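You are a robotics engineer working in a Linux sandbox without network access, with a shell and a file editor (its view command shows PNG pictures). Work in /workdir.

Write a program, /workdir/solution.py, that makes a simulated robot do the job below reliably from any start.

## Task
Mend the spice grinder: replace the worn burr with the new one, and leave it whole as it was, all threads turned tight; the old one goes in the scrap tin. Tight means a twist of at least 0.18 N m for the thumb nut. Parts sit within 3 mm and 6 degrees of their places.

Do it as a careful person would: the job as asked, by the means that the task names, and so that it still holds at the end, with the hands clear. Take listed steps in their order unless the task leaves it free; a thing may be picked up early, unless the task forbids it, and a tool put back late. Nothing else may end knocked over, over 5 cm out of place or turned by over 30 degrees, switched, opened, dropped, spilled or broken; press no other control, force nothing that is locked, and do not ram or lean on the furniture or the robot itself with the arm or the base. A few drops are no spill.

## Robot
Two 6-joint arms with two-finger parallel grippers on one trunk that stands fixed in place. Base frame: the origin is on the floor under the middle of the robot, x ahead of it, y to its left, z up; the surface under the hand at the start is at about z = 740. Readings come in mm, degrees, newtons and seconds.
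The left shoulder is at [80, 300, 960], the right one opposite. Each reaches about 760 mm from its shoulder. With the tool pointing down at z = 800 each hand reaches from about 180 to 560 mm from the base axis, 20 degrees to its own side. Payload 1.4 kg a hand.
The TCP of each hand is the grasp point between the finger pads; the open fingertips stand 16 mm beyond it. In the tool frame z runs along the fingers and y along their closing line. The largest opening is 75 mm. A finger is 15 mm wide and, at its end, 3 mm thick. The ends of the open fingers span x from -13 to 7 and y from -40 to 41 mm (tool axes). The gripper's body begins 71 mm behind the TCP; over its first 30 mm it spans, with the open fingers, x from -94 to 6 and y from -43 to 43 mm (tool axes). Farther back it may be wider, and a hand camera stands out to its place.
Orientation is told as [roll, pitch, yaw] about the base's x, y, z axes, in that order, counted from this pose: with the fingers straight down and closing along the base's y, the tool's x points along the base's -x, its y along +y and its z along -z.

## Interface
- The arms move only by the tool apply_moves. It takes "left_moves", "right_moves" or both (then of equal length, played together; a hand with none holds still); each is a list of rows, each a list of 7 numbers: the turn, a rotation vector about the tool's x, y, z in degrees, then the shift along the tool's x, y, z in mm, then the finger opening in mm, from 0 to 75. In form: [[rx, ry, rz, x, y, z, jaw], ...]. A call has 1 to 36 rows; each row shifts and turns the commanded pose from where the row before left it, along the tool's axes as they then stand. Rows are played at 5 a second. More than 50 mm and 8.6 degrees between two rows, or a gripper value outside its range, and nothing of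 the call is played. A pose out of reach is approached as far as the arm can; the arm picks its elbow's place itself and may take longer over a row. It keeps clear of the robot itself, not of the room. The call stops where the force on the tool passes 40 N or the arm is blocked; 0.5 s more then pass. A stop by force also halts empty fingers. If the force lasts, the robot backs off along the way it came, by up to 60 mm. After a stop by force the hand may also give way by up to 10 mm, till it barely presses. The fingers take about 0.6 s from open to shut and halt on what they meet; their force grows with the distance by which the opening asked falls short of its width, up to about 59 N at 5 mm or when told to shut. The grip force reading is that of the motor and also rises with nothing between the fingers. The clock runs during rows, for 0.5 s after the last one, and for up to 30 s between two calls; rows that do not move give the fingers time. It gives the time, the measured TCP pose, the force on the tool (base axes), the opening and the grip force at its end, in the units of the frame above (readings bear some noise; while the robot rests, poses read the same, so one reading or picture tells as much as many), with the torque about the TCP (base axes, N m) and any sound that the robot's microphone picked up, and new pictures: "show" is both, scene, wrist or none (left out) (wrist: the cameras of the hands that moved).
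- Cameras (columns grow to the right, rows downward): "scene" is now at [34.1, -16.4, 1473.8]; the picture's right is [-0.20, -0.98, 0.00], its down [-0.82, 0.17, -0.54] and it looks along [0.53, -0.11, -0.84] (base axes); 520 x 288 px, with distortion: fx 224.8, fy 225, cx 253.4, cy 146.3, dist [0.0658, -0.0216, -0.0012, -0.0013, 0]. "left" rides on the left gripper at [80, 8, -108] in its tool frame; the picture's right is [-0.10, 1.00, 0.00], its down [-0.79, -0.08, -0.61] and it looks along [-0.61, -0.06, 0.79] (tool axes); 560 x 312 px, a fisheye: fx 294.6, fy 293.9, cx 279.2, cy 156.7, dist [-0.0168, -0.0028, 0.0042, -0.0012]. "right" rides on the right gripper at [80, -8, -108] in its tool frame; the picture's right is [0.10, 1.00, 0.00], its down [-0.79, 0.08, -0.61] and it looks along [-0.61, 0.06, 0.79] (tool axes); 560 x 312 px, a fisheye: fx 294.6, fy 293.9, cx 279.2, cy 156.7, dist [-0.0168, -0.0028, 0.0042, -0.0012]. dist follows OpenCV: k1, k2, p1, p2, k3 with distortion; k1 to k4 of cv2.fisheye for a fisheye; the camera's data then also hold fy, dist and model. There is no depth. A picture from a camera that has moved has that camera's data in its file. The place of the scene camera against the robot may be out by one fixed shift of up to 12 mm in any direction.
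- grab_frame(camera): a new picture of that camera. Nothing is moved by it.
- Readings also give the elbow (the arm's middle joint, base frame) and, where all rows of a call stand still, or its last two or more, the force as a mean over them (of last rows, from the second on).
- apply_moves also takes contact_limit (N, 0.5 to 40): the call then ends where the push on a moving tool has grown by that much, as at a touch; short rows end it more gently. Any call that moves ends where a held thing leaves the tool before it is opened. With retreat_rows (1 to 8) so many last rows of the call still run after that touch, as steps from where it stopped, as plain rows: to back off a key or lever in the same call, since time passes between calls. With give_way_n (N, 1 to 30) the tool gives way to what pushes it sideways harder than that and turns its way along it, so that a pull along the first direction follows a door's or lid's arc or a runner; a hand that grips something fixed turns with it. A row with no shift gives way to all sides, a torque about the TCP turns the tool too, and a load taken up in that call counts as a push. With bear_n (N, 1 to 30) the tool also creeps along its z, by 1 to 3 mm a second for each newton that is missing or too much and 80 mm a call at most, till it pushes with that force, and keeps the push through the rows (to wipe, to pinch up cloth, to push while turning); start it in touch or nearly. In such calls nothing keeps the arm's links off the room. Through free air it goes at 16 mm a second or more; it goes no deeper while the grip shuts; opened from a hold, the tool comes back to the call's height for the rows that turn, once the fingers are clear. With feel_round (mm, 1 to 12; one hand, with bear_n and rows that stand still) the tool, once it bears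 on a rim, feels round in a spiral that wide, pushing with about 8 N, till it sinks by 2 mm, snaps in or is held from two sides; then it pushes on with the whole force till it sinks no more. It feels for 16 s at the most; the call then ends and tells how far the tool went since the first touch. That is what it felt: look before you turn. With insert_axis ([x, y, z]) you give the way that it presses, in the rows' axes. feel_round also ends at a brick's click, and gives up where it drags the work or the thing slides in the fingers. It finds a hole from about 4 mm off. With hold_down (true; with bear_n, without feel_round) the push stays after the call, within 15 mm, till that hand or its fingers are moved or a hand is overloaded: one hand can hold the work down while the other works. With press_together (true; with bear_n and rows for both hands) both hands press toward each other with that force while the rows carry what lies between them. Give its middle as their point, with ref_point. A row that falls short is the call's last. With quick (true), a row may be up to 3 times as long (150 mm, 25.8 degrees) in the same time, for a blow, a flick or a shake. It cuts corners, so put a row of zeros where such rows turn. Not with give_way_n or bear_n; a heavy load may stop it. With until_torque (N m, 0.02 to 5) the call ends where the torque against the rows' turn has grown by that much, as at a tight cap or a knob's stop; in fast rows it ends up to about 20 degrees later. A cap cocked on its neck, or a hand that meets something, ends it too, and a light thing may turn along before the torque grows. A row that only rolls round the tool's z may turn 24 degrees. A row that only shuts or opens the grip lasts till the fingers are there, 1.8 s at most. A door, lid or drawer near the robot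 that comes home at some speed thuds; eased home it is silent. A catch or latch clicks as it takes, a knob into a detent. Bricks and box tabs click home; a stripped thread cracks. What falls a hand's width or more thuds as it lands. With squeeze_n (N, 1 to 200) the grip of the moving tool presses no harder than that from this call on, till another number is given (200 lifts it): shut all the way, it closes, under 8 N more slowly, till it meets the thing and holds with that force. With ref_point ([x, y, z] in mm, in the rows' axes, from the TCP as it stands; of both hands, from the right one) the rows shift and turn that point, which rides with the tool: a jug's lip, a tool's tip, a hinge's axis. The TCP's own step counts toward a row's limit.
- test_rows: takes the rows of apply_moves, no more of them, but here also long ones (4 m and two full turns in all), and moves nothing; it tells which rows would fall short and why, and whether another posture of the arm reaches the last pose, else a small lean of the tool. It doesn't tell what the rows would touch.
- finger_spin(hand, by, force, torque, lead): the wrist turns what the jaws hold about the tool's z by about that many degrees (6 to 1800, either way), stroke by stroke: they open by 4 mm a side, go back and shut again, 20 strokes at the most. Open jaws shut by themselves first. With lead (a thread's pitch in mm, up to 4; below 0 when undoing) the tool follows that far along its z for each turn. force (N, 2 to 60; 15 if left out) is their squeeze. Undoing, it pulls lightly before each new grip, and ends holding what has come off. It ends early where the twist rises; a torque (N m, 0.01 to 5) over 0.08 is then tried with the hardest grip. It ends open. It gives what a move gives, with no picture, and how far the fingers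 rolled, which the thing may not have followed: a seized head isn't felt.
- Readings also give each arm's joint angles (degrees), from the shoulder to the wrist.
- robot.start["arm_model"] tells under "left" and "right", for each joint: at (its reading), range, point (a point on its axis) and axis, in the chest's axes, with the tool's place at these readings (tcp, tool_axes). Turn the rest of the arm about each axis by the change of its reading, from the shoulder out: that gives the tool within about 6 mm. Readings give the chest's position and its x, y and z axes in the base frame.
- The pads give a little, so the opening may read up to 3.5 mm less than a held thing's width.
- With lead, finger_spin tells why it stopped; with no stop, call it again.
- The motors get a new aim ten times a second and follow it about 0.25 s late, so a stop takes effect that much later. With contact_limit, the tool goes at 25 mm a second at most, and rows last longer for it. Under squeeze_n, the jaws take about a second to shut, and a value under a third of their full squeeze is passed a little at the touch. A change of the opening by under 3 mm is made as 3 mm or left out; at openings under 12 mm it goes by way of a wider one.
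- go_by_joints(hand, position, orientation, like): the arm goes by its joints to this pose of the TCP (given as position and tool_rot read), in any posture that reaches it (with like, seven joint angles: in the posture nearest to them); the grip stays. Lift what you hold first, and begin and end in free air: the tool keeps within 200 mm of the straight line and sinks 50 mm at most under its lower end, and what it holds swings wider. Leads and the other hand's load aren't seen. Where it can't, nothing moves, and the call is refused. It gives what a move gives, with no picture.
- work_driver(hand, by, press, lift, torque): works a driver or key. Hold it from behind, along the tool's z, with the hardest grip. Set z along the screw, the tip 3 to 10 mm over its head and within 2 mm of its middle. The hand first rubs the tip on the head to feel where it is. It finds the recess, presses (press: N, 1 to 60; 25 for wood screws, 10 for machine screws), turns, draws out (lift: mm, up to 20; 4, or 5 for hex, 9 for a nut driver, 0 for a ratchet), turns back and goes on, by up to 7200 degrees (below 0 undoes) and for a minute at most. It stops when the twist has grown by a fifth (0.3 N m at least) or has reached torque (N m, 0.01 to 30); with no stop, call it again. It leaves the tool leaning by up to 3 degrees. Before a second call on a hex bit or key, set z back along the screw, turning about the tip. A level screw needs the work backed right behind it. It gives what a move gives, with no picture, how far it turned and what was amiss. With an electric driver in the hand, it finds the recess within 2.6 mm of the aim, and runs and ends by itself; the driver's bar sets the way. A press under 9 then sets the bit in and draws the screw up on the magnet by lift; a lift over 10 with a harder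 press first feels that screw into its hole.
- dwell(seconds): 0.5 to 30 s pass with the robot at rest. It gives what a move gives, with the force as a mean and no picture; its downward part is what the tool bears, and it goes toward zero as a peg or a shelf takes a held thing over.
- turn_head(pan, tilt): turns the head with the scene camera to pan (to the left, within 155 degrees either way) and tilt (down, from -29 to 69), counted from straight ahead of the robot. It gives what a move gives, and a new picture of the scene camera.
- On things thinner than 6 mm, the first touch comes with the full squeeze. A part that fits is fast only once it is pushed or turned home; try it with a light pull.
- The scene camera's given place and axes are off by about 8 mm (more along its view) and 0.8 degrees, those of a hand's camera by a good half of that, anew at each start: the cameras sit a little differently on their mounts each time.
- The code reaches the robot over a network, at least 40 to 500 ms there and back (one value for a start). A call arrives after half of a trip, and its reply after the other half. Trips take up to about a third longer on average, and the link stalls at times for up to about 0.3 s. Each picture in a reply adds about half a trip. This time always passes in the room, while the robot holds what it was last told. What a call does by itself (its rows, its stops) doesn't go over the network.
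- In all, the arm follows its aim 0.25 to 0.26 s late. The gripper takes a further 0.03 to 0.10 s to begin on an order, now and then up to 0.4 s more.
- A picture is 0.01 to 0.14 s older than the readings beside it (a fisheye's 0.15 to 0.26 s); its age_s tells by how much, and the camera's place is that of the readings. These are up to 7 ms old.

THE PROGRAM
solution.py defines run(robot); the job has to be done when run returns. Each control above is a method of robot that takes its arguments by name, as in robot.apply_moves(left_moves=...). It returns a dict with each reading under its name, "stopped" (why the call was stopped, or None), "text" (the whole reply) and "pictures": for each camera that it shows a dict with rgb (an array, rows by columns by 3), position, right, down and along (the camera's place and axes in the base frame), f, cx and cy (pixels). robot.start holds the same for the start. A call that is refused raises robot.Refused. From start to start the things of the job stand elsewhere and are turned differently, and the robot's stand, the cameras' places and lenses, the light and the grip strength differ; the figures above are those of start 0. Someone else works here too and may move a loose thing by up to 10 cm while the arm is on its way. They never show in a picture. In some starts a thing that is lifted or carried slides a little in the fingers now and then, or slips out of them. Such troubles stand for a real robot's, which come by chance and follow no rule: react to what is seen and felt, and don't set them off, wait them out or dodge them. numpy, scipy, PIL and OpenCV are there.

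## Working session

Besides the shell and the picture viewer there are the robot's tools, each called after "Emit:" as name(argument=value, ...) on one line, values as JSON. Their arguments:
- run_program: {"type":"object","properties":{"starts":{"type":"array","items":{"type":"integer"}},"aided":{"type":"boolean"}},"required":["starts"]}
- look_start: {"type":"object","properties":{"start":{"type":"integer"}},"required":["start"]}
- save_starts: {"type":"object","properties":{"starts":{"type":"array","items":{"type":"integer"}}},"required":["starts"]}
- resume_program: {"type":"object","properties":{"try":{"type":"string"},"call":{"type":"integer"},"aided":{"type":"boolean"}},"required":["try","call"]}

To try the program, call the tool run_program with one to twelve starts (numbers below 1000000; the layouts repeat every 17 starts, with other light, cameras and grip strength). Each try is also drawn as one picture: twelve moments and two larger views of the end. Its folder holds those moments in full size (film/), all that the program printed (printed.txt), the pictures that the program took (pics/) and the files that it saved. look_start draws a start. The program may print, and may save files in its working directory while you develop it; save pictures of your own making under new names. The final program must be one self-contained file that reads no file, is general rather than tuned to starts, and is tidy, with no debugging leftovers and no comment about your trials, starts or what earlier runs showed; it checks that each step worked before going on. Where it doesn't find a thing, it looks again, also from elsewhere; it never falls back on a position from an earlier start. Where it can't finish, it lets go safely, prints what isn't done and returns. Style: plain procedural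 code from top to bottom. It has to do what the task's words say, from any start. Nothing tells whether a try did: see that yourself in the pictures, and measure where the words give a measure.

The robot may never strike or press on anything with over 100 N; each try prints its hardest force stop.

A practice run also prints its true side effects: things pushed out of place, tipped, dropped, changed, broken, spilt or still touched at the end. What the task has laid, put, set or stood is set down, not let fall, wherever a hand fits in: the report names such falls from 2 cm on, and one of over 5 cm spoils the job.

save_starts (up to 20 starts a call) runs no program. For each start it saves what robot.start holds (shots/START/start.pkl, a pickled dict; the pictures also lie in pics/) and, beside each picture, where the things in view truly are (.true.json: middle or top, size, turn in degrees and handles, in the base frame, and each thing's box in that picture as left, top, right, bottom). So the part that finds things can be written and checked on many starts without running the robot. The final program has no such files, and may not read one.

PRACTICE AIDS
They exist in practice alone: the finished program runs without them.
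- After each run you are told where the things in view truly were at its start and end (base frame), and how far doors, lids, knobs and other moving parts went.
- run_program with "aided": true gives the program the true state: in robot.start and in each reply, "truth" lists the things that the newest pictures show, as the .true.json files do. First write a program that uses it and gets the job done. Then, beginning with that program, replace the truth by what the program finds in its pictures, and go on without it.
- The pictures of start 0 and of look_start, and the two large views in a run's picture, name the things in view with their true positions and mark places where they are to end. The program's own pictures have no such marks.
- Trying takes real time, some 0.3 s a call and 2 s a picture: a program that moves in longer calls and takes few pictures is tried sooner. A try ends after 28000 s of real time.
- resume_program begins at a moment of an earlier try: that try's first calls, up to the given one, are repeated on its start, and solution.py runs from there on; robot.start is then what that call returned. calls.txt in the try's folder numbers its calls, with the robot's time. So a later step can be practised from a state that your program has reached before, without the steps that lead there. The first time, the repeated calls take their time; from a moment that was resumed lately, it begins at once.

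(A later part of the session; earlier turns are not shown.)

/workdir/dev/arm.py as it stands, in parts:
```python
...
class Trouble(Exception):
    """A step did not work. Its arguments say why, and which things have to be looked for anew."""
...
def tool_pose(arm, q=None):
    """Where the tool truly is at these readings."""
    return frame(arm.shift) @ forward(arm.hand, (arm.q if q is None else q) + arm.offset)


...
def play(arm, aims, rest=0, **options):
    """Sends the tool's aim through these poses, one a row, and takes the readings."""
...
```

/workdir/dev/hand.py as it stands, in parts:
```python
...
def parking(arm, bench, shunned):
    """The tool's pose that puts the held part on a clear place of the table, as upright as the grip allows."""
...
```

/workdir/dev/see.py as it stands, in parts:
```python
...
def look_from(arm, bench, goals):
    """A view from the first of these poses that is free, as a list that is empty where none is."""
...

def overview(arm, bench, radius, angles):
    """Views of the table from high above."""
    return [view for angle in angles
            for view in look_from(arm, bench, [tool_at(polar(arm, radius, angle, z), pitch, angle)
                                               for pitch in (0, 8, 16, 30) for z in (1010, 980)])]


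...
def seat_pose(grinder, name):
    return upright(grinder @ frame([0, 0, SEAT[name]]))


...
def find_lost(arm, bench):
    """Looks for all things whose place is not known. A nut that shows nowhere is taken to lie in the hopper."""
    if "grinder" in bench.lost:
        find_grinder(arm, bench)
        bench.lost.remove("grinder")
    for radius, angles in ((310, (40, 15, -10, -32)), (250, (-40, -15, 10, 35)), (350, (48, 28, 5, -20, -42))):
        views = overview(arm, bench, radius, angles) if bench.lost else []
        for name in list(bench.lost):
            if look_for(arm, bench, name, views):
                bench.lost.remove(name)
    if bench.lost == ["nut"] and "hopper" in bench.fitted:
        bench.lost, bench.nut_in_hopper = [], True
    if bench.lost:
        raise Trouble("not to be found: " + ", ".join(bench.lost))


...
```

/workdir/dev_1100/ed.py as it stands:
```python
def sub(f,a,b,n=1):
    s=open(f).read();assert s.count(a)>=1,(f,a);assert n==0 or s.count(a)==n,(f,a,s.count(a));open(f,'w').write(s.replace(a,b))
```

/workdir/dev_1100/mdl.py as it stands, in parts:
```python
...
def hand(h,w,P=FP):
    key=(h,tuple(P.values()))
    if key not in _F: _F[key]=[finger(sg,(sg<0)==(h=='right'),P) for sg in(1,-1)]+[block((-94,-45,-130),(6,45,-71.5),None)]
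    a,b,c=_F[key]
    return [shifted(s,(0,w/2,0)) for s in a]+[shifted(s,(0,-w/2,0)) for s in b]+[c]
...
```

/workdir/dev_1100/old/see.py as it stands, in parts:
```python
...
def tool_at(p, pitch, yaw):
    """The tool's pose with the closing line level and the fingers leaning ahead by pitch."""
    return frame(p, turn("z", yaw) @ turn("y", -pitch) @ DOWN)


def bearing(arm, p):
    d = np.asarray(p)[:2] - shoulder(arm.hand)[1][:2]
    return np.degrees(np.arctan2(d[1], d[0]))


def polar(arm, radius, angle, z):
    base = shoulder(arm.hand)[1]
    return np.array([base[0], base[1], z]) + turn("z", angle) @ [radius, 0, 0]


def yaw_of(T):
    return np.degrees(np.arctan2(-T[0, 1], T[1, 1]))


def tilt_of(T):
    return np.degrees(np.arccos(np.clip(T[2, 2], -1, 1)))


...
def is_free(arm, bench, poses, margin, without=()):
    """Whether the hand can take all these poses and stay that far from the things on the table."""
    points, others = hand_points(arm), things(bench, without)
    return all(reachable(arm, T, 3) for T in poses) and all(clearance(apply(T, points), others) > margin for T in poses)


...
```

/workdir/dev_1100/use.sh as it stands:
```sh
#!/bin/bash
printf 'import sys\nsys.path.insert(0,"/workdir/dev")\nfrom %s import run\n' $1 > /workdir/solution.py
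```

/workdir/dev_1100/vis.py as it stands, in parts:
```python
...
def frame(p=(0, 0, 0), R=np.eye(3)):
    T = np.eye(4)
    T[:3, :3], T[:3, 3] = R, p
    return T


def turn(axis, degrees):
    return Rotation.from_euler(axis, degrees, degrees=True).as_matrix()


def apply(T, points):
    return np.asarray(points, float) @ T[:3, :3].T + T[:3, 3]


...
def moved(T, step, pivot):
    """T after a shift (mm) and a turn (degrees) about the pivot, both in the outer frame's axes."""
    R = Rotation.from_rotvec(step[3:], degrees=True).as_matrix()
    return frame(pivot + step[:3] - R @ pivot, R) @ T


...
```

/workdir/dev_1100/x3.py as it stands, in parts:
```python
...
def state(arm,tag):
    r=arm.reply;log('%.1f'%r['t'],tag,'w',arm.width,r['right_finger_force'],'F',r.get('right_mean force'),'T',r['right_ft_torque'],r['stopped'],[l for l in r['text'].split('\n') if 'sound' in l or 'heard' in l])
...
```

```bash
cd /workdir/dev; python3 - <<'E'
from ed import sub
sub('see.py','''def overview(arm, bench, radius, angles):
    """Views of the table from high above."""
    return [view for angle in angles
            for view in look_from(arm, bench, [tool_at(polar(arm, radius, angle, z), pitch, angle)
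                                               for pitch in (0, 8, 16, 30) for z in (1010, 980)])]
''','''def overview(arm, bench, radius, angles, pitches=(0, 8, 16, 30), heights=(1010, 980)):
    """Views of the table from high above."""
    return [view for angle in angles
            for view in look_from(arm, bench, [tool_at(polar(arm, radius, angle, z), pitch, angle)
                                               for pitch in pitches for z in heights])]
''')
sub('see.py','''    for radius, angles in ((310, (40, 15, -10, -32)), (250, (-40, -15, 10, 35)), (350, (48, 28, 5, -20, -42))):
        views = overview(arm, bench, radius, angles) if bench.lost else []
''','''    table_edge = 275, (-22, 0, 22), (-14, -10, -6), (945,)
    for sweep in ((310, (40, 15, -10, -32)), (250, (-40, -15, 10, 35)), (350, (48, 28, 5, -20, -42)), table_edge):
        views = overview(arm, bench, *sweep) if bench.lost else []
''')
E
cat > m1.py <<'E'
"""Practice only: lets chosen parts fall, to test the recovery."""
import os,job,hand,way
from job import *
S=int(os.getcwd().split('start')[-1].split('_')[0])
PLAN={64:[('nut','01','hopper')],65:[('nut','10','hopper')],66:[('crank','02'),('ring','07')],67:[('hopper','03'),('nut','10')],68:[('ring','04'),('crank','09')],
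      69:[('worn burr','05'),('hopper','08')],70:[('new burr','06'),('nut','01')],71:[('crank','09')],72:[('hopper','08')],73:[],74:[],75:[]}
TODO={c[:2]:c[2:] for c in PLAN.get(S,[])}
rng=np.random.default_rng(S)
plain=way.travel
def naughty(arm,bench,goal):
    key=(arm.held,dbg.CTX.get('step','')[:2])
    if key in TODO:
        where=TODO.pop(key);early=key[1]>'05'
        base=tool_pose(arm) if early else goal
        if key[1]=='05': base=parking(arm,bench,'new burr')
        for k in range(200):
            if where:
                G=seat_pose(bench.grinder,'nut');a=yaw_of(G)+rng.uniform(120,240)
                p=G[:3,3]+turn('z',a)@[29,0,rng.uniform(0,10)+k*.15]
                T=frame(p,turn('z',bearing(arm,p)-yaw_of(tool_pose(arm))+rng.uniform(-40,40))@tool_pose(arm)[:3,:3])
                T=frame(p-apply(T,arm.grip[:3,3]))@T
                if is_free(arm,bench,[T],5): break
            else:
                T=moved(base,np.array([*rng.normal(size=2)*12,rng.uniform(0,8) if key[0]=='new burr' else rng.uniform(10,50),*rng.normal(size=2)*22,0]),base[:3,3])
                if is_free(arm,bench,[T],15): break
        plain(arm,bench,T)
        log('MISCHIEF',key,T[:3,3],'part tilt',tilt_of(T@arm.grip),k)
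        arm.jaw=min(75,arm.span+12);play(arm,[],4);arm.jaw=0;play(arm,[],3)
        dbg.state(arm,'dropped')
        raise Trouble('the arm was stopped (mischief)')
    return plain(arm,bench,goal)
hand.travel=job.travel=naughty
E
./use.sh m1; timeout 500 python3 dry.py 1 0 5 2>&1 | tail -5; python3 build.py /tmp/sol.py
```

```text
  parking [ 379.67 -285.51  766.54] cost -8 tilt 0 side 0 margin 42
  choose worn burr cost 2 pitch 45 side 0 [ 0.  0. 14.] 12 5 lean 45
  tin 54 0 drop 0.5 [559.96 182.14 768.5 ] elbow 37.67275338248702
  tin 54 0 drop 0.5 [559.96 182.14 768.5 ] elbow 37.67275338248702
  choose new burr cost -16 pitch 45 side 0 [ 0.  0. 12.] 22 16 lean 45
1813 lines
```

Emit:
run_program(starts=[64,65,66,67,68,69,70,71,72,73,74,75], aided=true)

```text
start 64: the program ran to its end; ended at 1610 s after 671 calls; force stops 0; side effects: none; picture: runs/020_start64/film.png
truly, at the start (base frame, mm): spice grinder base middle [488.0, -109.0, 828.0], turned -121.0 degrees; new burr middle [514.0, -342.0, 762.0], turned 115.0 degrees; grinding ring middle [493.0, -112.0, 827.0], turned -121.0 degrees; brass hopper middle [493.0, -112.0, 855.0], turned -121.0 degrees; grinder crank middle [476.0, -142.0, 910.0], turned -121.0 degrees; thumb nut middle [493.0, -112.0, 914.0], turned -121.0 degrees; scrap tin top [549.0, 186.0, 744.0], turned -92.0 degrees; spares board middle [473.0, -375.0, 745.0], turned -58.0 degrees; scrap tin middle [549.0, 186.0, 754.0], turned -92.0 degrees; spice grinder leaflet middle [730.0, -20.0, 873.0], turned -93.0 degrees
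truly, at the end (base frame, mm): spice grinder base middle [488.0, -109.0, 828.0], turned -121.0 degrees; new burr middle [494.0, -112.0, 824.0], turned 144.0 degrees; grinding ring middle [494.0, -112.0, 827.0], turned -121.0 degrees; brass hopper middle [493.0, -113.0, 855.0], turned -121.0 degrees; grinder crank middle [475.0, -141.0, 910.0], turned -123.0 degrees; thumb nut middle [493.0, -112.0, 914.0], turned -171.0 degrees; worn burr middle [556.0, 196.0, 756.0], turned -101.0 degrees; scrap tin top [549.0, 186.0, 744.0], turned -92.0 degrees; spares board middle [473.0, -375.0, 745.0], turned -58.0 degrees; scrap tin middle [549.0, 186.0, 754.0], turned -92.0 degrees
nut: the arm was stopped (mischief)
The grinder is mended.

start 65: the program ran to its end; ended at 1578 s after 858 calls; force stops 0; side effects: none; picture: runs/020_start65/film.png
truly, at the start (base frame, mm): spice grinder base middle [494.0, -136.0, 828.0], turned -121.0 degrees; new burr middle [559.0, -442.0, 762.0], turned 9.0 degrees; grinding ring middle [499.0, -139.0, 827.0], turned -121.0 degrees; brass hopper middle [499.0, -139.0, 855.0], turned -121.0 degrees; grinder crank middle [482.0, -168.0, 910.0], turned -121.0 degrees; thumb nut middle [499.0, -139.0, 914.0], turned -121.0 degrees; worn burr middle [499.0, -139.0, 824.0], turned -121.0 degrees; scrap tin top [629.0, 153.0, 744.0], turned -106.0 degrees; spares board middle [575.0, -412.0, 745.0], turned -97.0 degrees; scrap tin middle [629.0, 153.0, 754.0], turned -106.0 degrees
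truly, at the end (base frame, mm): spice grinder base middle [492.0, -136.0, 828.0], turned -122.0 degrees; new burr middle [498.0, -139.0, 824.0], turned 42.0 degrees; grinding ring middle [498.0, -139.0, 827.0], turned -122.0 degrees; brass hopper middle [498.0, -140.0, 855.0], turned -125.0 degrees; grinder crank middle [479.0, -168.0, 910.0], turned -123.0 degrees; thumb nut middle [498.0, -139.0, 914.0], turned -59.0 degrees; worn burr middle [624.0, 148.0, 756.0], turned -99.0 degrees; scrap tin top [629.0, 153.0, 744.0], turned -106.0 degrees; spares board middle [575.0, -412.0, 745.0], turned -97.0 degrees
nut: the arm was stopped (stopped in row 8 (right hand): the held thing left the tool; the commanded pose is now the measured one)
nut: the nut is not on the shaft
nut: the nut does not come up
nut: the fingers missed the nut
The grinder is mended.

start 66: the program ran to its end; ended at 1570 s after 770 calls; force stops 0; side effects: none; picture: runs/020_start66/film.png
truly, at the start (base frame, mm): spice grinder base middle [522.0, -272.0, 828.0], turned -91.0 degrees; new burr middle [506.0, -516.0, 762.0], turned 64.0 degrees; grinding ring middle [528.0, -272.0, 827.0], turned -91.0 degrees; brass hopper middle [528.0, -272.0, 855.0], turned -91.0 degrees; grinder crank middle [527.0, -307.0, 910.0], turned -91.0 degrees; thumb nut middle [528.0, -272.0, 914.0], turned -91.0 degrees; scrap tin top [588.0, 76.0, 744.0], turned -106.0 degrees; scrap tin middle [588.0, 76.0, 754.0], turned -106.0 degrees; spares board middle [533.0, -476.0, 745.0], turned -90.0 degrees
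truly, at the end (base frame, mm): spice grinder base middle [522.0, -272.0, 828.0], turned -91.0 degrees; new burr middle [528.0, -273.0, 824.0], turned 93.0 degrees; grinding ring middle [528.0, -272.0, 827.0], turned -153.0 degrees; brass hopper middle [528.0, -272.0, 855.0], turned -94.0 degrees; grinder crank middle [526.0, -307.0, 910.0], turned -92.0 degrees; thumb nut middle [528.0, -272.0, 914.0], turned -147.0 degrees; worn burr middle [598.0, 80.0, 756.0], turned -61.0 degrees; scrap tin top [588.0, 76.0, 744.0], turned -106.0 degrees; spares board middle [533.0, -476.0, 745.0], turned -90.0 degrees
crank: the arm was stopped (mischief)
ring: the arm was stopped (mischief)
crank: the arm was stopped (stopped in row 6 (right hand): the held thing left the tool; the commanded pose is now the measured one)
The grinder is mended.

start 67: the program ran to its end; ended at 569 s after 229 calls; force stops 0; side effects: sm nut is still touched; picture: runs/020_start67/film.png
truly, at the start (base frame, mm): spice grinder base middle [479.0, -189.0, 828.0], turned -127.0 degrees; new burr middle [583.0, -660.0, 762.0], turned 162.0 degrees; grinding ring middle [484.0, -193.0, 827.0], turned -127.0 degrees; brass hopper middle [484.0, -193.0, 855.0], turned -127.0 degrees; grinder crank middle [463.0, -220.0, 910.0], turned -127.0 degrees; thumb nut middle [484.0, -193.0, 914.0], turned -127.0 degrees; worn burr middle [484.0, -193.0, 824.0], turned -127.0 degrees; scrap tin top [670.0, 12.0, 744.0], turned -89.0 degrees; scrap tin middle [670.0, 12.0, 754.0], turned -89.0 degrees; spares board middle [574.0, -627.0, 745.0], turned -81.0 degrees
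truly, at the end (base frame, mm): spice grinder base middle [479.0, -189.0, 828.0], turned -127.0 degrees; new burr middle [583.0, -660.0, 762.0], turned 162.0 degrees; brass hopper middle [484.0, -193.0, 855.0], turned -127.0 degrees; grinder crank middle [462.0, -221.0, 908.0], turned -127.0 degrees; thumb nut middle [544.0, 81.0, 791.0], turned 33.0 degrees; scrap tin top [670.0, 12.0, 744.0], turned -89.0 degrees; scrap tin middle [670.0, 12.0, 754.0], turned -89.0 degrees
nut: the arm was stopped (stopped in row 21 (right hand): the held thing left the tool; the commanded pose is now the measured one)
nut: there is no clear way for the hand
nut: there is no clear way for the hand
nut: there is no clear way for the hand
nut: there is no clear way for the hand
nut: there is no clear way for the hand
nut: there is no clear way for the hand
hand: there is no clear way for the hand
hand: there is no clear way for the hand
hand: there is no clear way for the hand
hand: there is no clear way for the hand
hand: there is no clear way for the hand
hand: there is no clear way for the hand
hand: there is no clear way for the hand
Not done: unscrew the nut; take off the crank; take off the hopper; take off the ring; put the worn burr in the tin; fit the new burr; fit the ring; fit the hopper; fit the crank; turn the nut tight; set the crank straight

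start 68: the program ran to its end; ended at 786 s after 319 calls; force stops 0; side effects: none; picture: runs/020_start68/film.png
truly, at the start (base frame, mm): spice grinder base middle [418.0, -255.0, 828.0], turned -116.0 degrees; new burr middle [411.0, -535.0, 762.0], turned -35.0 degrees; grinding ring middle [424.0, -258.0, 827.0], turned -116.0 degrees; brass hopper middle [424.0, -258.0, 855.0], turned -116.0 degrees; grinder crank middle [408.0, -289.0, 910.0], turned -116.0 degrees; thumb nut middle [424.0, -258.0, 914.0], turned -116.0 degrees; worn burr middle [424.0, -258.0, 824.0], turned -116.0 degrees; scrap tin top [545.0, 88.0, 744.0], turned -108.0 degrees; spares board middle [454.0, -485.0, 745.0], turned -86.0 degrees; scrap tin middle [545.0, 88.0, 754.0], turned -108.0 degrees; spice grinder leaflet middle [708.0, -267.0, 873.0], turned -91.0 degrees
truly, at the end (base frame, mm): spice grinder base middle [418.0, -255.0, 828.0], turned -116.0 degrees; grinding ring middle [344.0, -101.0, 755.0], turned -87.0 degrees; brass hopper middle [341.0, 118.0, 777.0], turned -66.0 degrees; grinder crank middle [466.0, -112.0, 758.0], turned -59.0 degrees; thumb nut middle [402.0, 70.0, 749.0], turned -88.0 degrees; worn burr middle [414.0, 6.0, 752.0], turned -92.0 degrees; scrap tin top [545.0, 88.0, 744.0], turned -108.0 degrees; scrap tin middle [545.0, 88.0, 754.0], turned -108.0 degrees
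ring: the arm was stopped (mischief)
worn burr: the tin is not where it was
worn burr: there is no clear way for the hand
worn burr: there is no clear way for the hand
worn burr: there is no clear way for the hand
worn burr: there is no clear way for the hand
worn burr: there is no clear way for the hand
worn burr: there is no clear way for the hand
hand: there is no clear way for the hand
hand: there is no clear way for the hand
hand: there is no clear way for the hand
Not done: put the worn burr in the tin; fit the new burr; fit the ring; fit the hopper; fit the crank; turn the nut tight; set the crank straight

start 69: the program ran to its end; ended at 1487 s after 726 calls; force stops 0; side effects: none; picture: runs/020_start69/film.png
truly, at the start (base frame, mm): spice grinder base middle [470.0, -157.0, 828.0], turned -82.0 degrees; new burr middle [415.0, -471.0, 758.0], turned 100.0 degrees; grinding ring middle [476.0, -156.0, 827.0], turned -82.0 degrees; brass hopper middle [476.0, -156.0, 855.0], turned -82.0 degrees; grinder crank middle [481.0, -190.0, 910.0], turned -82.0 degrees; thumb nut middle [476.0, -156.0, 914.0], turned -82.0 degrees; worn burr middle [476.0, -156.0, 824.0], turned -82.0 degrees; scrap tin top [585.0, 188.0, 744.0], turned -88.0 degrees; spares board middle [450.0, -410.0, 745.0], turned -90.0 degrees; scrap tin middle [585.0, 188.0, 754.0], turned -88.0 degrees; spice grinder leaflet middle [670.0, -147.0, 873.0], turned -86.0 degrees
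truly, at the end (base frame, mm): spice grinder base middle [470.0, -157.0, 828.0], turned -82.0 degrees; new burr middle [476.0, -155.0, 824.0], turned 125.0 degrees; grinding ring middle [476.0, -155.0, 827.0], turned -82.0 degrees; brass hopper middle [476.0, -156.0, 855.0], turned -84.0 degrees; grinder crank middle [481.0, -190.0, 910.0], turned -82.0 degrees; thumb nut middle [476.0, -156.0, 914.0], turned -41.0 degrees; worn burr middle [571.0, 191.0, 756.0], turned -62.0 degrees; scrap tin top [583.0, 188.0, 744.0], turned -87.0 degrees; spares board middle [450.0, -410.0, 745.0], turned -90.0 degrees; spice grinder leaflet middle [670.0, -147.0, 873.0], turned -86.0 degrees
worn burr: the arm was stopped (mischief)
hopper: the arm was stopped (mischief)
The grinder is mended.

start 70: the program ran to its end; ended at 1869 s after 1013 calls; force stops 0; side effects: none; picture: runs/020_start70/film.png
truly, at the start (base frame, mm): spice grinder base middle [537.0, -260.0, 828.0], turned -121.0 degrees; new burr middle [534.0, -492.0, 762.0], turned 124.0 degrees; grinding ring middle [542.0, -263.0, 827.0], turned -121.0 degrees; brass hopper middle [542.0, -263.0, 855.0], turned -121.0 degrees; grinder crank middle [524.0, -292.0, 910.0], turned -121.0 degrees; thumb nut middle [542.0, -263.0, 914.0], turned -121.0 degrees; scrap tin top [569.0, 90.0, 744.0], turned -85.0 degrees; scrap tin middle [569.0, 90.0, 754.0], turned -85.0 degrees; spares board middle [521.0, -528.0, 745.0], turned -55.0 degrees
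truly, at the end (base frame, mm): spice grinder base middle [537.0, -260.0, 828.0], turned -121.0 degrees; new burr middle [542.0, -263.0, 824.0], turned 150.0 degrees; grinding ring middle [542.0, -263.0, 827.0], turned -120.0 degrees; brass hopper middle [542.0, -263.0, 855.0], turned -122.0 degrees; grinder crank middle [523.0, -292.0, 910.0], turned -124.0 degrees; thumb nut middle [542.0, -263.0, 914.0], turned -153.0 degrees; worn burr middle [575.0, 93.0, 756.0], turned -89.0 degrees; scrap tin top [569.0, 90.0, 744.0], turned -85.0 degrees; spares board middle [521.0, -528.0, 745.0], turned -55.0 degrees
nut: the arm was stopped (mischief)
new burr: the arm was stopped (mischief)
hopper: the grinder is not where it was
hopper: the grinder is not to be found
hopper: the grinder is not to be found
hopper: the grinder is not to be found
hopper: the arm was stopped (stopped in row 6 (right hand): the held thing left the tool; the commanded pose is now the measured one)
crank: the arm was stopped (stopped in row 6 (right hand): the held thing left the tool; the commanded pose is now the measured one)
The grinder is mended.

start 71: the program ran to its end; ended at 1873 s after 930 calls; force stops 1, the hardest at 40 N; side effects: none; picture: runs/020_start71/film.png
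truly, at the start (base frame, mm): spice grinder base middle [522.0, -191.0, 828.0], turned -111.0 degrees; new burr middle [570.0, -520.0, 758.0], turned 38.0 degrees; brass hopper middle [528.0, -193.0, 855.0], turned -111.0 degrees; grinder crank middle [516.0, -225.0, 910.0], turned -111.0 degrees; thumb nut middle [528.0, -193.0, 914.0], turned -111.0 degrees; scrap tin top [572.0, 143.0, 744.0], turned -81.0 degrees; spares board middle [507.0, -487.0, 745.0], turned -93.0 degrees; scrap tin middle [572.0, 143.0, 754.0], turned -81.0 degrees
truly, at the end (base frame, mm): spice grinder base middle [522.0, -191.0, 828.0], turned -111.0 degrees; new burr middle [528.0, -194.0, 824.0], turned 54.0 degrees; grinding ring middle [529.0, -194.0, 827.0], turned -111.0 degrees; brass hopper middle [528.0, -194.0, 855.0], turned -112.0 degrees; grinder crank middle [515.0, -225.0, 910.0], turned -112.0 degrees; thumb nut middle [528.0, -193.0, 914.0], turned -130.0 degrees; worn burr middle [578.0, 148.0, 756.0], turned -82.0 degrees; scrap tin top [572.0, 143.0, 744.0], turned -81.0 degrees; spares board middle [511.0, -488.0, 745.0], turned -92.0 degrees
hopper: the arm was stopped (stopped in row 8 (right hand): the held thing left the tool; the commanded pose is now the measured one)
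crank: the arm was stopped (stopped in row 7 (right hand): the held thing left the tool; the commanded pose is now the measured one)
crank: the arm was stopped (stopped in row 1 (right hand): the force on the tool passed its limit at 40 N (the readings are from after the stop); the commanded pose is now the measured one)
crank: the arm was stopped (mischief)
nut: the nut does not go down the shaft
The grinder is mended.

start 72: the program ran to its end; ended at 1407 s after 732 calls; force stops 0; side effects: none; picture: runs/020_start72/film.png
truly, at the start (base frame, mm): spice grinder base middle [490.0, -269.0, 828.0], turned -91.0 degrees; new burr middle [438.0, -514.0, 762.0], turned -134.0 degrees; grinding ring middle [496.0, -269.0, 827.0], turned -91.0 degrees; brass hopper middle [496.0, -269.0, 855.0], turned -91.0 degrees; grinder crank middle [496.0, -303.0, 910.0], turned -91.0 degrees; thumb nut middle [496.0, -269.0, 914.0], turned -91.0 degrees; scrap tin top [575.0, 97.0, 744.0], turned -120.0 degrees; scrap tin middle [575.0, 97.0, 754.0], turned -120.0 degrees; spares board middle [478.0, -481.0, 745.0], turned -85.0 degrees
truly, at the end (base frame, mm): spice grinder base middle [490.0, -269.0, 828.0], turned -91.0 degrees; new burr middle [495.0, -269.0, 824.0], turned -100.0 degrees; grinding ring middle [496.0, -268.0, 827.0], turned -90.0 degrees; brass hopper middle [496.0, -268.0, 855.0], turned 145.0 degrees; grinder crank middle [495.0, -303.0, 910.0], turned -91.0 degrees; thumb nut middle [496.0, -269.0, 914.0], turned -109.0 degrees; worn burr middle [582.0, 102.0, 756.0], turned -58.0 degrees; scrap tin top [575.0, 97.0, 744.0], turned -120.0 degrees; spares board middle [478.0, -481.0, 745.0], turned -85.0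 degrees; spice grinder leaflet middle [746.0, -204.0, 873.0], turned -91.0 degrees
hopper: the arm was stopped (mischief)
The grinder is mended.

start 73: the program ran to its end; ended at 1267 s after 687 calls; force stops 0; side effects: none; picture: runs/020_start73/film.png
truly, at the start (base frame, mm): spice grinder base middle [474.0, -164.0, 828.0], turned -109.0 degrees; new burr middle [449.0, -442.0, 762.0], turned 66.0 degrees; grinding ring middle [480.0, -166.0, 827.0], turned -109.0 degrees; brass hopper middle [480.0, -166.0, 855.0], turned -109.0 degrees; grinder crank middle [468.0, -198.0, 910.0], turned -109.0 degrees; thumb nut middle [480.0, -166.0, 914.0], turned -109.0 degrees; scrap tin top [565.0, 187.0, 744.0], turned -110.0 degrees; spares board middle [467.0, -397.0, 745.0], turned -117.0 degrees; scrap tin middle [565.0, 187.0, 754.0], turned -110.0 degrees; spice grinder leaflet middle [726.0, -134.0, 873.0], turned -99.0 degrees
truly, at the end (base frame, mm): spice grinder base middle [474.0, -164.0, 828.0], turned -109.0 degrees; new burr middle [480.0, -165.0, 824.0], turned 95.0 degrees; grinding ring middle [480.0, -165.0, 827.0], turned -111.0 degrees; brass hopper middle [479.0, -165.0, 855.0], turned -107.0 degrees; grinder crank middle [467.0, -198.0, 910.0], turned -111.0 degrees; thumb nut middle [480.0, -166.0, 914.0], turned -65.0 degrees; worn burr middle [570.0, 188.0, 756.0], turned -101.0 degrees; scrap tin top [565.0, 187.0, 744.0], turned -110.0 degrees; spares board middle [467.0, -397.0, 745.0], turned -117.0 degrees; spice grinder leaflet middle [726.0, -134.0, 873.0], turned -99.0 degrees
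worn burr: the arm was stopped (stopped in row 8 (right hand): the held thing left the tool; the commanded pose is now the measured one)
The grinder is mended.

start 74: the program ran to its end; ended at 1286 s after 585 calls; force stops 0; side effects: none; picture: runs/020_start74/film.png
truly, at the start (base frame, mm): spice grinder base middle [453.0, -232.0, 828.0], turned -95.0 degrees; new burr middle [491.0, -510.0, 759.0], turned -104.0 degrees; grinding ring middle [460.0, -233.0, 827.0], turned -95.0 degrees; brass hopper middle [460.0, -233.0, 855.0], turned -95.0 degrees; grinder crank middle [457.0, -267.0, 910.0], turned -95.0 degrees; thumb nut middle [460.0, -233.0, 914.0], turned -95.0 degrees; worn burr middle [460.0, -233.0, 824.0], turned -95.0 degrees; scrap tin top [565.0, 157.0, 744.0], turned -97.0 degrees; scrap tin middle [565.0, 157.0, 754.0], turned -97.0 degrees; spares board middle [526.0, -445.0, 745.0], turned -57.0 degrees
truly, at the end (base frame, mm): spice grinder base middle [453.0, -232.0, 828.0], turned -95.0 degrees; new burr middle [460.0, -232.0, 824.0], turned 40.0 degrees; grinding ring middle [461.0, -233.0, 827.0], turned -95.0 degrees; brass hopper middle [460.0, -232.0, 855.0], turned -97.0 degrees; grinder crank middle [458.0, -267.0, 910.0], turned -93.0 degrees; thumb nut middle [460.0, -233.0, 914.0], turned -170.0 degrees; worn burr middle [586.0, 169.0, 756.0], turned -63.0 degrees; scrap tin top [566.0, 157.0, 744.0], turned -97.0 degrees; spares board middle [526.0, -445.0, 745.0], turned -57.0 degrees
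The grinder is mended.

start 75: the program ran to its end; ended at 3914 s after 1287 calls; force stops 0; side effects: none; picture: runs/020_start75/film.png
truly, at the start (base frame, mm): spice grinder base middle [513.0, -196.0, 828.0], turned -84.0 degrees; new burr middle [515.0, -443.0, 758.0], turned -38.0 degrees; grinding ring middle [519.0, -196.0, 827.0], turned -84.0 degrees; brass hopper middle [519.0, -196.0, 855.0], turned -84.0 degrees; grinder crank middle [522.0, -230.0, 910.0], turned -84.0 degrees; thumb nut middle [519.0, -196.0, 914.0], turned -84.0 degrees; scrap tin top [512.0, 74.0, 744.0], turned -96.0 degrees; spares board middle [450.0, -460.0, 745.0], turned -90.0 degrees; scrap tin middle [512.0, 74.0, 754.0], turned -96.0 degrees; spice grinder leaflet middle [748.0, -83.0, 873.0], turned -95.0 degrees
truly, at the end (base frame, mm): spice grinder base middle [513.0, -196.0, 828.0], turned -84.0 degrees; new burr middle [519.0, -195.0, 824.0], turned -42.0 degrees; grinding ring middle [518.0, -196.0, 827.0], turned -85.0 degrees; brass hopper middle [382.0, 88.0, 777.0], turned -48.0 degrees; grinder crank middle [430.0, -52.0, 758.0], turned -51.0 degrees; thumb nut middle [384.0, 101.0, 768.0], turned 157.0 degrees; worn burr middle [519.0, 77.0, 756.0], turned -58.0 degrees; scrap tin top [512.0, 74.0, 744.0], turned -96.0 degrees; scrap tin middle [512.0, 74.0, 754.0], turned -96.0 degrees
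nut: the nut is not on the shaft
hopper: not to be found: nut
hopper: not to be found: nut
hopper: not to be found: nut
hopper: not to be found: nut
hopper: not to be found: nut
hopper: not to be found: nut
hopper: not to be found: nut
crank: not to be found: nut
crank: not to be found: nut
crank: not to be found: nut
crank: not to be found: nut
crank: not to be found: nut
crank: not to be found: nut
crank: not to be found: nut
nut: the nut could not be got out of the hopper
nut: not to be found: nut
nut: not to be found: nut
nut: not to be found: nut
nut: not to be found: nut
nut: not to be found: nut
Not done: turn the nut tight; set the crank straight
```

```bash
cd /workdir; cp -r dev dev_1400; cd runs/020_start67; grep -n -A40 "STOPPED" log.txt | cut -c1-230 | head -70; grep -B6 STOPPED log.txt | cut -c1-230
```

```text
226:STOPPED stopped in row 21 (right hand): the held thing left the tool; the commanded pose is now the measured one nt angles: [36.8, 36.1, 0.0, 88.5, 24.6, 87.3, -1.5] | right_elbow: [201.0, -195.0, 1173.0] | right joints allow 
227-TROUBLE 468.4 ('the arm was stopped (stopped in row 21 (right hand): the held thing left the tool; the commanded pose is now the measured one)',)
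228-  travel 20 900 0 [ 297.47 -100.74 1010.  ] 1 9 1
229-  travel 20 1010 0 [ 359.44 -219.77 1010.  ] 1 7 1
230-  travel 20 1009 0 [ 365.29 -353.83 1010.  ] 1 7 1
231-  travel 20 1010 0 [ 322.89 -464.27 1010.  ] 1 6 1
232-    try 0.40 -> share 0.46 all 0.57 [537.87  64.26 751.58] [0.7  0.71 0.01]
233-    try 0.31 -> share 0.45 all 0.55 [534.18  64.46 752.03] [0.9  0.43 0.  ]
234-    try 0.24 -> share 0.56 all 0.62 [544.35  58.96 751.12] [-0.03  1.    0.01]
235-    try 0.23 -> share 0.32 all 0.30 [ 784.21 -427.98  753.07] [1. 0. 0.]
236-    try 0.19 -> share 0.45 all 0.55 [540.18  64.5  751.91] [ 0.47  0.88 -0.  ]
237-    try 0.17 -> share 0.24 all 0.25 [ 795.53 -442.14  753.33] [-0.23  0.97 -0.  ]
238-    try 0.15 -> share 0.43 all 0.54 [541.45  58.81 751.24] [0.21 0.98 0.  ]
239-    try 0.14 -> share 0.34 all 0.31 [ 790.11 -418.64  753.24] [ 0.52 -0.86 -0.  ]
240-    try 0.11 -> share 0.47 all 0.56 [547.93  59.39 751.88] [-0.25  0.97  0.01]
241-    try 0.11 -> share 0.27 all 0.28 [ 792.62 -418.69  753.71] [ 0.19 -0.98 -0.  ]
242-    try 0.11 -> share 0.35 all 0.23 [ 779.07 -309.29  753.83] [-0.02 -1.   -0.01]
243-    try 0.09 -> share 0.45 all 0.55 [532.46  65.87 751.9 ] [ 0.98  0.2  -0.01]
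244-  recognise nut 0.62 [544.35  58.96 751.12] [-0.03  1.    0.01] -268
245-  travel 20 941 0 [500.22  57.25 821.25] 1 19 11
246-  travel 20 821 0 [522.35  28.1  821.25] 1 8 1
247-  travel 20 817 0 [508.19  40.32 821.25] 1 4 1
248-    try 0.34 -> share 0.65 all 0.72 [554.89  78.65 739.1 ] [-0.02 -0.02  1.  ]
249-    try 0.34 -> share 0.65 all 0.72 [554.87  78.65 739.1 ] [-0.02 -0.02  1.  ]
250-    try 0.25 -> share 0.56 all 0.67 [554.83  78.47 760.86] [-0.01  0.01 -1.  ]
251-    try 0.25 -> share 0.56 all 0.65 [557.73  84.63 756.45] [-0.01 -0.02 -1.  ]
252-    try 0.18 -> share 0.41 all 0.57 [545.16  70.31 751.24] [0.74 0.67 0.01]
253-    try 0.17 -> share 0.42 all 0.57 [544.81  70.44 751.62] [0.75 0.66 0.  ]
254-    try 0.13 -> share 0.41 all 0.57 [549.13  69.43 749.51] [0.51 0.86 0.  ]
255-    try 0.13 -> share 0.36 all 0.53 [558.08  88.63 750.18] [-0.3  -0.95 -0.03]
256-    try 0.10 -> share 0.38 all 0.54 [551.16  67.67 750.22] [ 0.3   0.95 -0.01]
257-    try 0.10 -> share 0.38 all 0.54 [551.13  67.64 750.19] [ 0.3   0.95 -0.01]
258-    try 0.08 -> share 0.41 all 0.57 [549.07  69.5  749.5 ] [0.51 0.86 0.  ]
259-    try 0.08 -> share 0.38 all 0.53 [540.14  78.49 753.15] [ 1.   -0.02  0.03]
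260-  recognise nut 0.72 [554.89  78.65 739.1 ] [-0.02 -0.02  1.  ] 5
261-  choose nut cost -16 pitch 30 side 0 [ 0.  0. 11.] 22 16 lean 30
262-  travel 10 787 0 [551.21  75.83 787.73] 1 4 1
263-  part nut 54 0.58 [1.29 5.91 2.08 0.22 0.22 0.12]
264-  part nut 55 0.51 [-1.08 -1.08 -2.56  0.06 -0.12  0.03]
265-  settle 5 [-1.4  -0.85  1.87]
266-  part nut 56 0.5 [-0.69 -0.3  -1.83  0.04 -0.14 -0.1 ]
456.9 undo 14 w 24.8 32.2 F None T [-0.08, -0.05, -0.03]  base [479, -189, 828] y-127 t0 | nut [483, -192, 922] y-51 t0
  grinder 45 0.7 [-0.18  0.97  1.62 -0.11 -0.26  0.11]
  on shaft nut 0.56 [ 0.09  0.46 14.25 -0.27  0.25 -0.11]
  grip 46 0.59 [-0.22  0.01  0.26  0.02  0.02 -0.02] w 24.8
  parking [459.92   0.11 760.6 ] cost -25 tilt 0 side 0 margin 45
  travel 20 965 0 [459.92   0.11 785.6 ] 2 13 11
STOPPED stopped in row 21 (right hand): the held thing left the tool; the commanded pose is now the measured one nt angles: [36.8, 36.1, 0.0, 88.5, 24.6, 87.3, -1.5] | right_elbow: [201.0, -195.0, 1173.0] | right joints allow a tu
```

```bash
cd /workdir/runs/020_start68; grep -n -A75 "===== 05" log.txt | cut -c1-230 | head -90
```

```text
338:===== 05 worn burr t 684.5 view 74 bias [-0.11 -0.57  0.4   0.31 -0.08  0.13]
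339-CHECKPOINT 05_worn_burr call 271
340-  choose worn burr cost 2 pitch 45 side 0 [ 0.  0. 14.] 12 5 lean 45
341-  travel 20 960 0 [ 416.79 -257.02  862.79] 9 7 6
342-  grinder 75 0.81 [ 0.3  -1.08  0.24  0.03  0.11 -0.21]
343-  grinder 76 0.75 [ 0.18  0.99  0.91  0.04 -0.04  0.15]
344-  settle 4 [0.68 0.29 0.31]
345-704.8 gripped w 31.5 34.5 F [0.22, -0.75, 2.38] T [0.06, 0.04, -0.04]  base [418, -255, 828] y-116 t0 | worn burr [423, -258, 824] y-121 t0
346-  lift [ 0.62 -1.44 -0.43 -0.19 -0.13 -0.25]
347-  lift [ 0.36  0.75  0.1   0.08 -0.29 -0.13]
348-  lift [ 0.13 -0.4  -2.06 -0.11 -0.11 -0.18]
349-  lift [-3.41 -1.1  -2.74 -0.25  0.87 -0.18]
350-  lift [-0.84 -0.34  1.28 -0.06  0.4   0.06]
351-  grip 77 0.82 [ 0.44  0.13  0.37 -0.02 -0.23  0.05] w 31.5
352-  travel 20 960 0 [496.4   56.73 820.  ] 2 14 12
353-  part tin 78 0.19 [ 0.77  0.43 -0.72 -0.34  0.32 -1.39]
354-TROUBLE 723.8 ('the tin is not where it was', 'tin')
355-TROUBLE 727.5 ('there is no clear way for the hand',)
356-TROUBLE 730.5 ('there is no clear way for the hand',)
357-TROUBLE 733.5 ('there is no clear way for the hand',)
358-TROUBLE 736.6 ('there is no clear way for the hand',)
359-TROUBLE 739.5 ('there is no clear way for the hand',)
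360-TROUBLE 742.5 ('there is no clear way for the hand',)
361-  parking [402.48   7.1  763.76] cost -11 tilt 0 side 0 margin 25
362-TROUBLE 742.5 ('there is no clear way for the hand',)
363-  parking [402.48   7.1  763.76] cost -11 tilt 0 side 0 margin 25
364-TROUBLE 747.3 ('there is no clear way for the hand',)
365-  parking [402.48   7.1  763.76] cost -11 tilt 0 side 0 margin 25
366-TROUBLE 752.0 ('there is no clear way for the hand',)
367-  parking [402.48   7.1  763.76] cost -11 tilt 0 side 0 margin 25
368-  travel 20 788 0 [402.48   7.1  788.76] 1 20 1
369-  grip 79 0.59 [-0.46 -0.27 -0.83 -0.01 -4.66  0.03] w 30.9
370-  settle 1 [0.24 0.74 1.56]
371-775.9 down w 30.9 31.5 F [-3.16, -3.02, 3.12] T [-0.05, 0.13, 0.08]  base [418, -255, 828] y-116 t0 | worn burr [412, 7, 754] y-92 t7
372-  part worn burr 80 0.79 [ 1.55 -1.29 -1.66  0.12 -0.03  0.02]
373-  travel 20 794 0 [ 284.02 -100.46 1010.  ] 1 14 1
```

```bash
cd /workdir/runs/020_start67; sed -n 266,300p log.txt | cut -c1-230; cd /workdir/dev; cat mos.py; python3 mos.py /tmp/a.png 3 0.8 ../runs/020_start67/v05[1-7]_right.png ../runs/020_start68/v07[78]_right.png; cd ../runs/020_start68; grep -n -A60 "===== 04" log.txt | grep -v "try " | cut -c1-200 | head -50
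```

```text
  part nut 56 0.5 [-0.69 -0.3  -1.83  0.04 -0.14 -0.1 ]
531.9 gripped w 24.8 30.4 F [-5.4, -4.57, 7.97] T [-0.05, 0.19, -0.04]  base [479, -189, 828] y-127 t0 | nut [552, 86, 749] y33 t180
  lift [ 2.64 -0.35 -5.34  0.17 -0.31 -0.23]
  lift [ 0.29  2.75  9.13  0.43 -0.35  0.17]
  grip 57 0.49 [ 1.82  0.15 -1.67 -0.08 -0.7   0.09] w 24.8
  parking [459.92   0.11 763.92] cost -25 tilt 0 side 0 margin 45
TROUBLE 536.2 ('there is no clear way for the hand',)
  parking [459.92   0.11 763.92] cost -25 tilt 0 side 0 margin 45
TROUBLE 539.7 ('there is no clear way for the hand',)
  parking [459.92   0.11 763.92] cost -25 tilt 0 side 0 margin 45
TROUBLE 542.6 ('there is no clear way for the hand',)
  parking [459.92   0.11 763.92] cost -25 tilt 0 side 0 margin 45
TROUBLE 545.6 ('there is no clear way for the hand',)
  parking [459.92   0.11 763.92] cost -25 tilt 0 side 0 margin 45
TROUBLE 548.5 ('there is no clear way for the hand',)
  parking [459.92   0.11 763.92] cost -25 tilt 0 side 0 margin 45
TROUBLE 551.4 ('there is no clear way for the hand',)
  parking [459.92   0.11 763.92] cost -25 tilt 0 side 0 margin 45
TROUBLE 551.4 ('there is no clear way for the hand',)
  parking [459.92   0.11 763.92] cost -25 tilt 0 side 0 margin 45
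TROUBLE 554.6 ('there is no clear way for the hand',)
  parking [459.92   0.11 763.92] cost -25 tilt 0 side 0 margin 45
TROUBLE 557.5 ('there is no clear way for the hand',)
  parking [459.92   0.11 763.92] cost -25 tilt 0 side 0 margin 45
TROUBLE 560.4 ('there is no clear way for the hand',)
  parking [459.92   0.11 763.92] cost -25 tilt 0 side 0 margin 45
TROUBLE 563.4 ('there is no clear way for the hand',)
  parking [459.92   0.11 763.92] cost -25 tilt 0 side 0 margin 45
TROUBLE 566.3 ('there is no clear way for the hand',)
  parking [459.92   0.11 763.92] cost -25 tilt 0 side 0 margin 45
TROUBLE 569.3 ('there is no clear way for the hand',)
import sys,cv2,numpy as np
# usage: mos.py out cols scale files...
out=sys.argv[1];cols=int(sys.argv[2]);sc=float(sys.argv[3])
ims=[]
for f in sys.argv[4:]:
    im=cv2.imread(f)
    if im is None: continue
    if f.endswith(('_left.png','_right.png')): im=im[::-1,::-1]
    im=cv2.resize(im,None,fx=sc,fy=sc,interpolation=cv2.INTER_CUBIC)
    cv2.putText(im,f.split('/')[-1][:-4],(3,14),cv2.FONT_HERSHEY_SIMPLEX,.5,(0,255,255),1)
    ims.append(im)
H=max(i.shape[0] for i in ims);W=max(i.shape[1] for i in ims)
ims=[cv2.copyMakeBorder(i,0,H-i.shape[0],0,W-i.shape[1],cv2.BORDER_CONSTANT) for i in ims]
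while len(ims)%cols: ims.append(ims[0]*0)
cv2.imwrite(out,np.vstack([np.hstack(ims[i:i+cols]) for i in range(0,len(ims),cols)]))
269:===== 04 ring t 565.0 view 58 bias [-0.37 -0.26 -0.38  0.33 -0.43 -0.14]
270-CHECKPOINT 04_ring call 218
271-  choose ring cost -5 pitch 45 side 0 [ 0  0 18] 22 5 lean 45
272-  travel 20 958 0 [ 416.79 -257.02  866.49] 8 12 6
273-  grinder 59 0.76 [ 0.23 -0.75  0.5   0.03  0.19 -0.09]
274-  grinder 60 0.76 [-0.08  1.12  0.26  0.01  0.05  0.21]
275-  settle 0 [-0.63 -0.15  0.52]
276-580.7 gripped w 44.7 34.7 F [-0.03, -0.8, 2.63] T [0.02, 0.13, 0.09]  base [418, -255, 828] y-116 t0 | ring [423, -258, 827] y-116 t0
277-  lift [-5.78 -1.32 -7.86 -0.38  1.36  0.15]
278-  lift [-2.98 -0.21 -3.28 -0.11  1.4  -0.03]
279-  lift [-0.19  0.04 -1.37 -0.01  0.1  -0.  ]
280-  lift [-2.13 -0.27 -2.59 -0.04  0.3  -0.  ]
281-  lift [-1.93 -0.17 -2.18 -0.05  0.3   0.1 ]
282-  grip 61 0.76 [ 0.05  0.2  -0.16 -0.07  0.33  0.06] w 44.7
283-  parking [351.68 -89.   766.93] cost -13 tilt 0 side 0 margin 45
284-  travel 20 968 0 [374.09 -78.65 828.87] 2 8 8
285-MISCHIEF ('ring', '04') [374.09 -78.65 828.87] part tilt 29.08115792778195 0
286-603.6 dropped w 0.0 44.8 F [-0.44, -0.11, 0.72] T [-0.04, 0.0, 0.01]  base [418, -255, 828] y-116 t0 | ring [335, -80, 755] y-85 t0
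287-TROUBLE 603.6 ('the arm was stopped (mischief)',)
288-  travel 20 875 0 [ 297.47 -100.74 1010.  ] 1 8 1
289-  travel 20 1009 0 [ 359.44 -219.77 1010.  ] 1 6 1
290-  travel 20 1009 0 [ 365.29 -353.83 1010.  ] 1 6 1
291-  travel 20 1009 0 [ 322.89 -464.27 1010.  ] 1 6 1
304-  recognise ring 0.8 [333.42 -78.3  737.81] [0.02 0.02 1.  ] 8
305-  travel 20 897 0 [338.65 -78.14 817.7 ] 1 15 6
306-  travel 20 814 0 [ 325.1  -122.24  822.7 ] 1 12 1
307-  travel 20 822 0 [ 298.7 -106.4  822.7] 1 7 1
320-  recognise ring 0.72 [333.08 -76.68 740.61] [-0.02 -0.02  1.  ] 6
321-  waist [[0.05000000074505806, 0.23999999463558197, 0.2800000011920929], [-0.23000000417232513, -0.2800000011920929, -0.1899999976158142]]
322-  choose ring cost -16 pitch 45 side 0 [ 0  0 18] 22 16 lean 45
323-  travel 20 815 0 [327.6  -81.16 795.1 ] 1 7 2
324-  part ring 69 0.58 [ 0.06  0.87  0.63 -1.02  1.21 -0.08]
325-  part ring 70 0.56 [ 0.5  -0.35  0.02 -0.22  0.1   0.21]
326-  settle 0 [ 0.13  0.12 -0.02]
327-  part ring 71 0.62 [-0.74  0.69 -0.29 -0.06 -0.03  0.47]
328-667.2 gripped w 44.7 36.5 F [-0.19, -0.41, 3.08] T [0.0, 0.09, -0.07]  base [418, -255, 828] y-116 t0 | ring [335, -81, 755] y-85 t0
329-  lift [-2.73 -3.13 -3.77 -0.77  1.17  0.14]
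```

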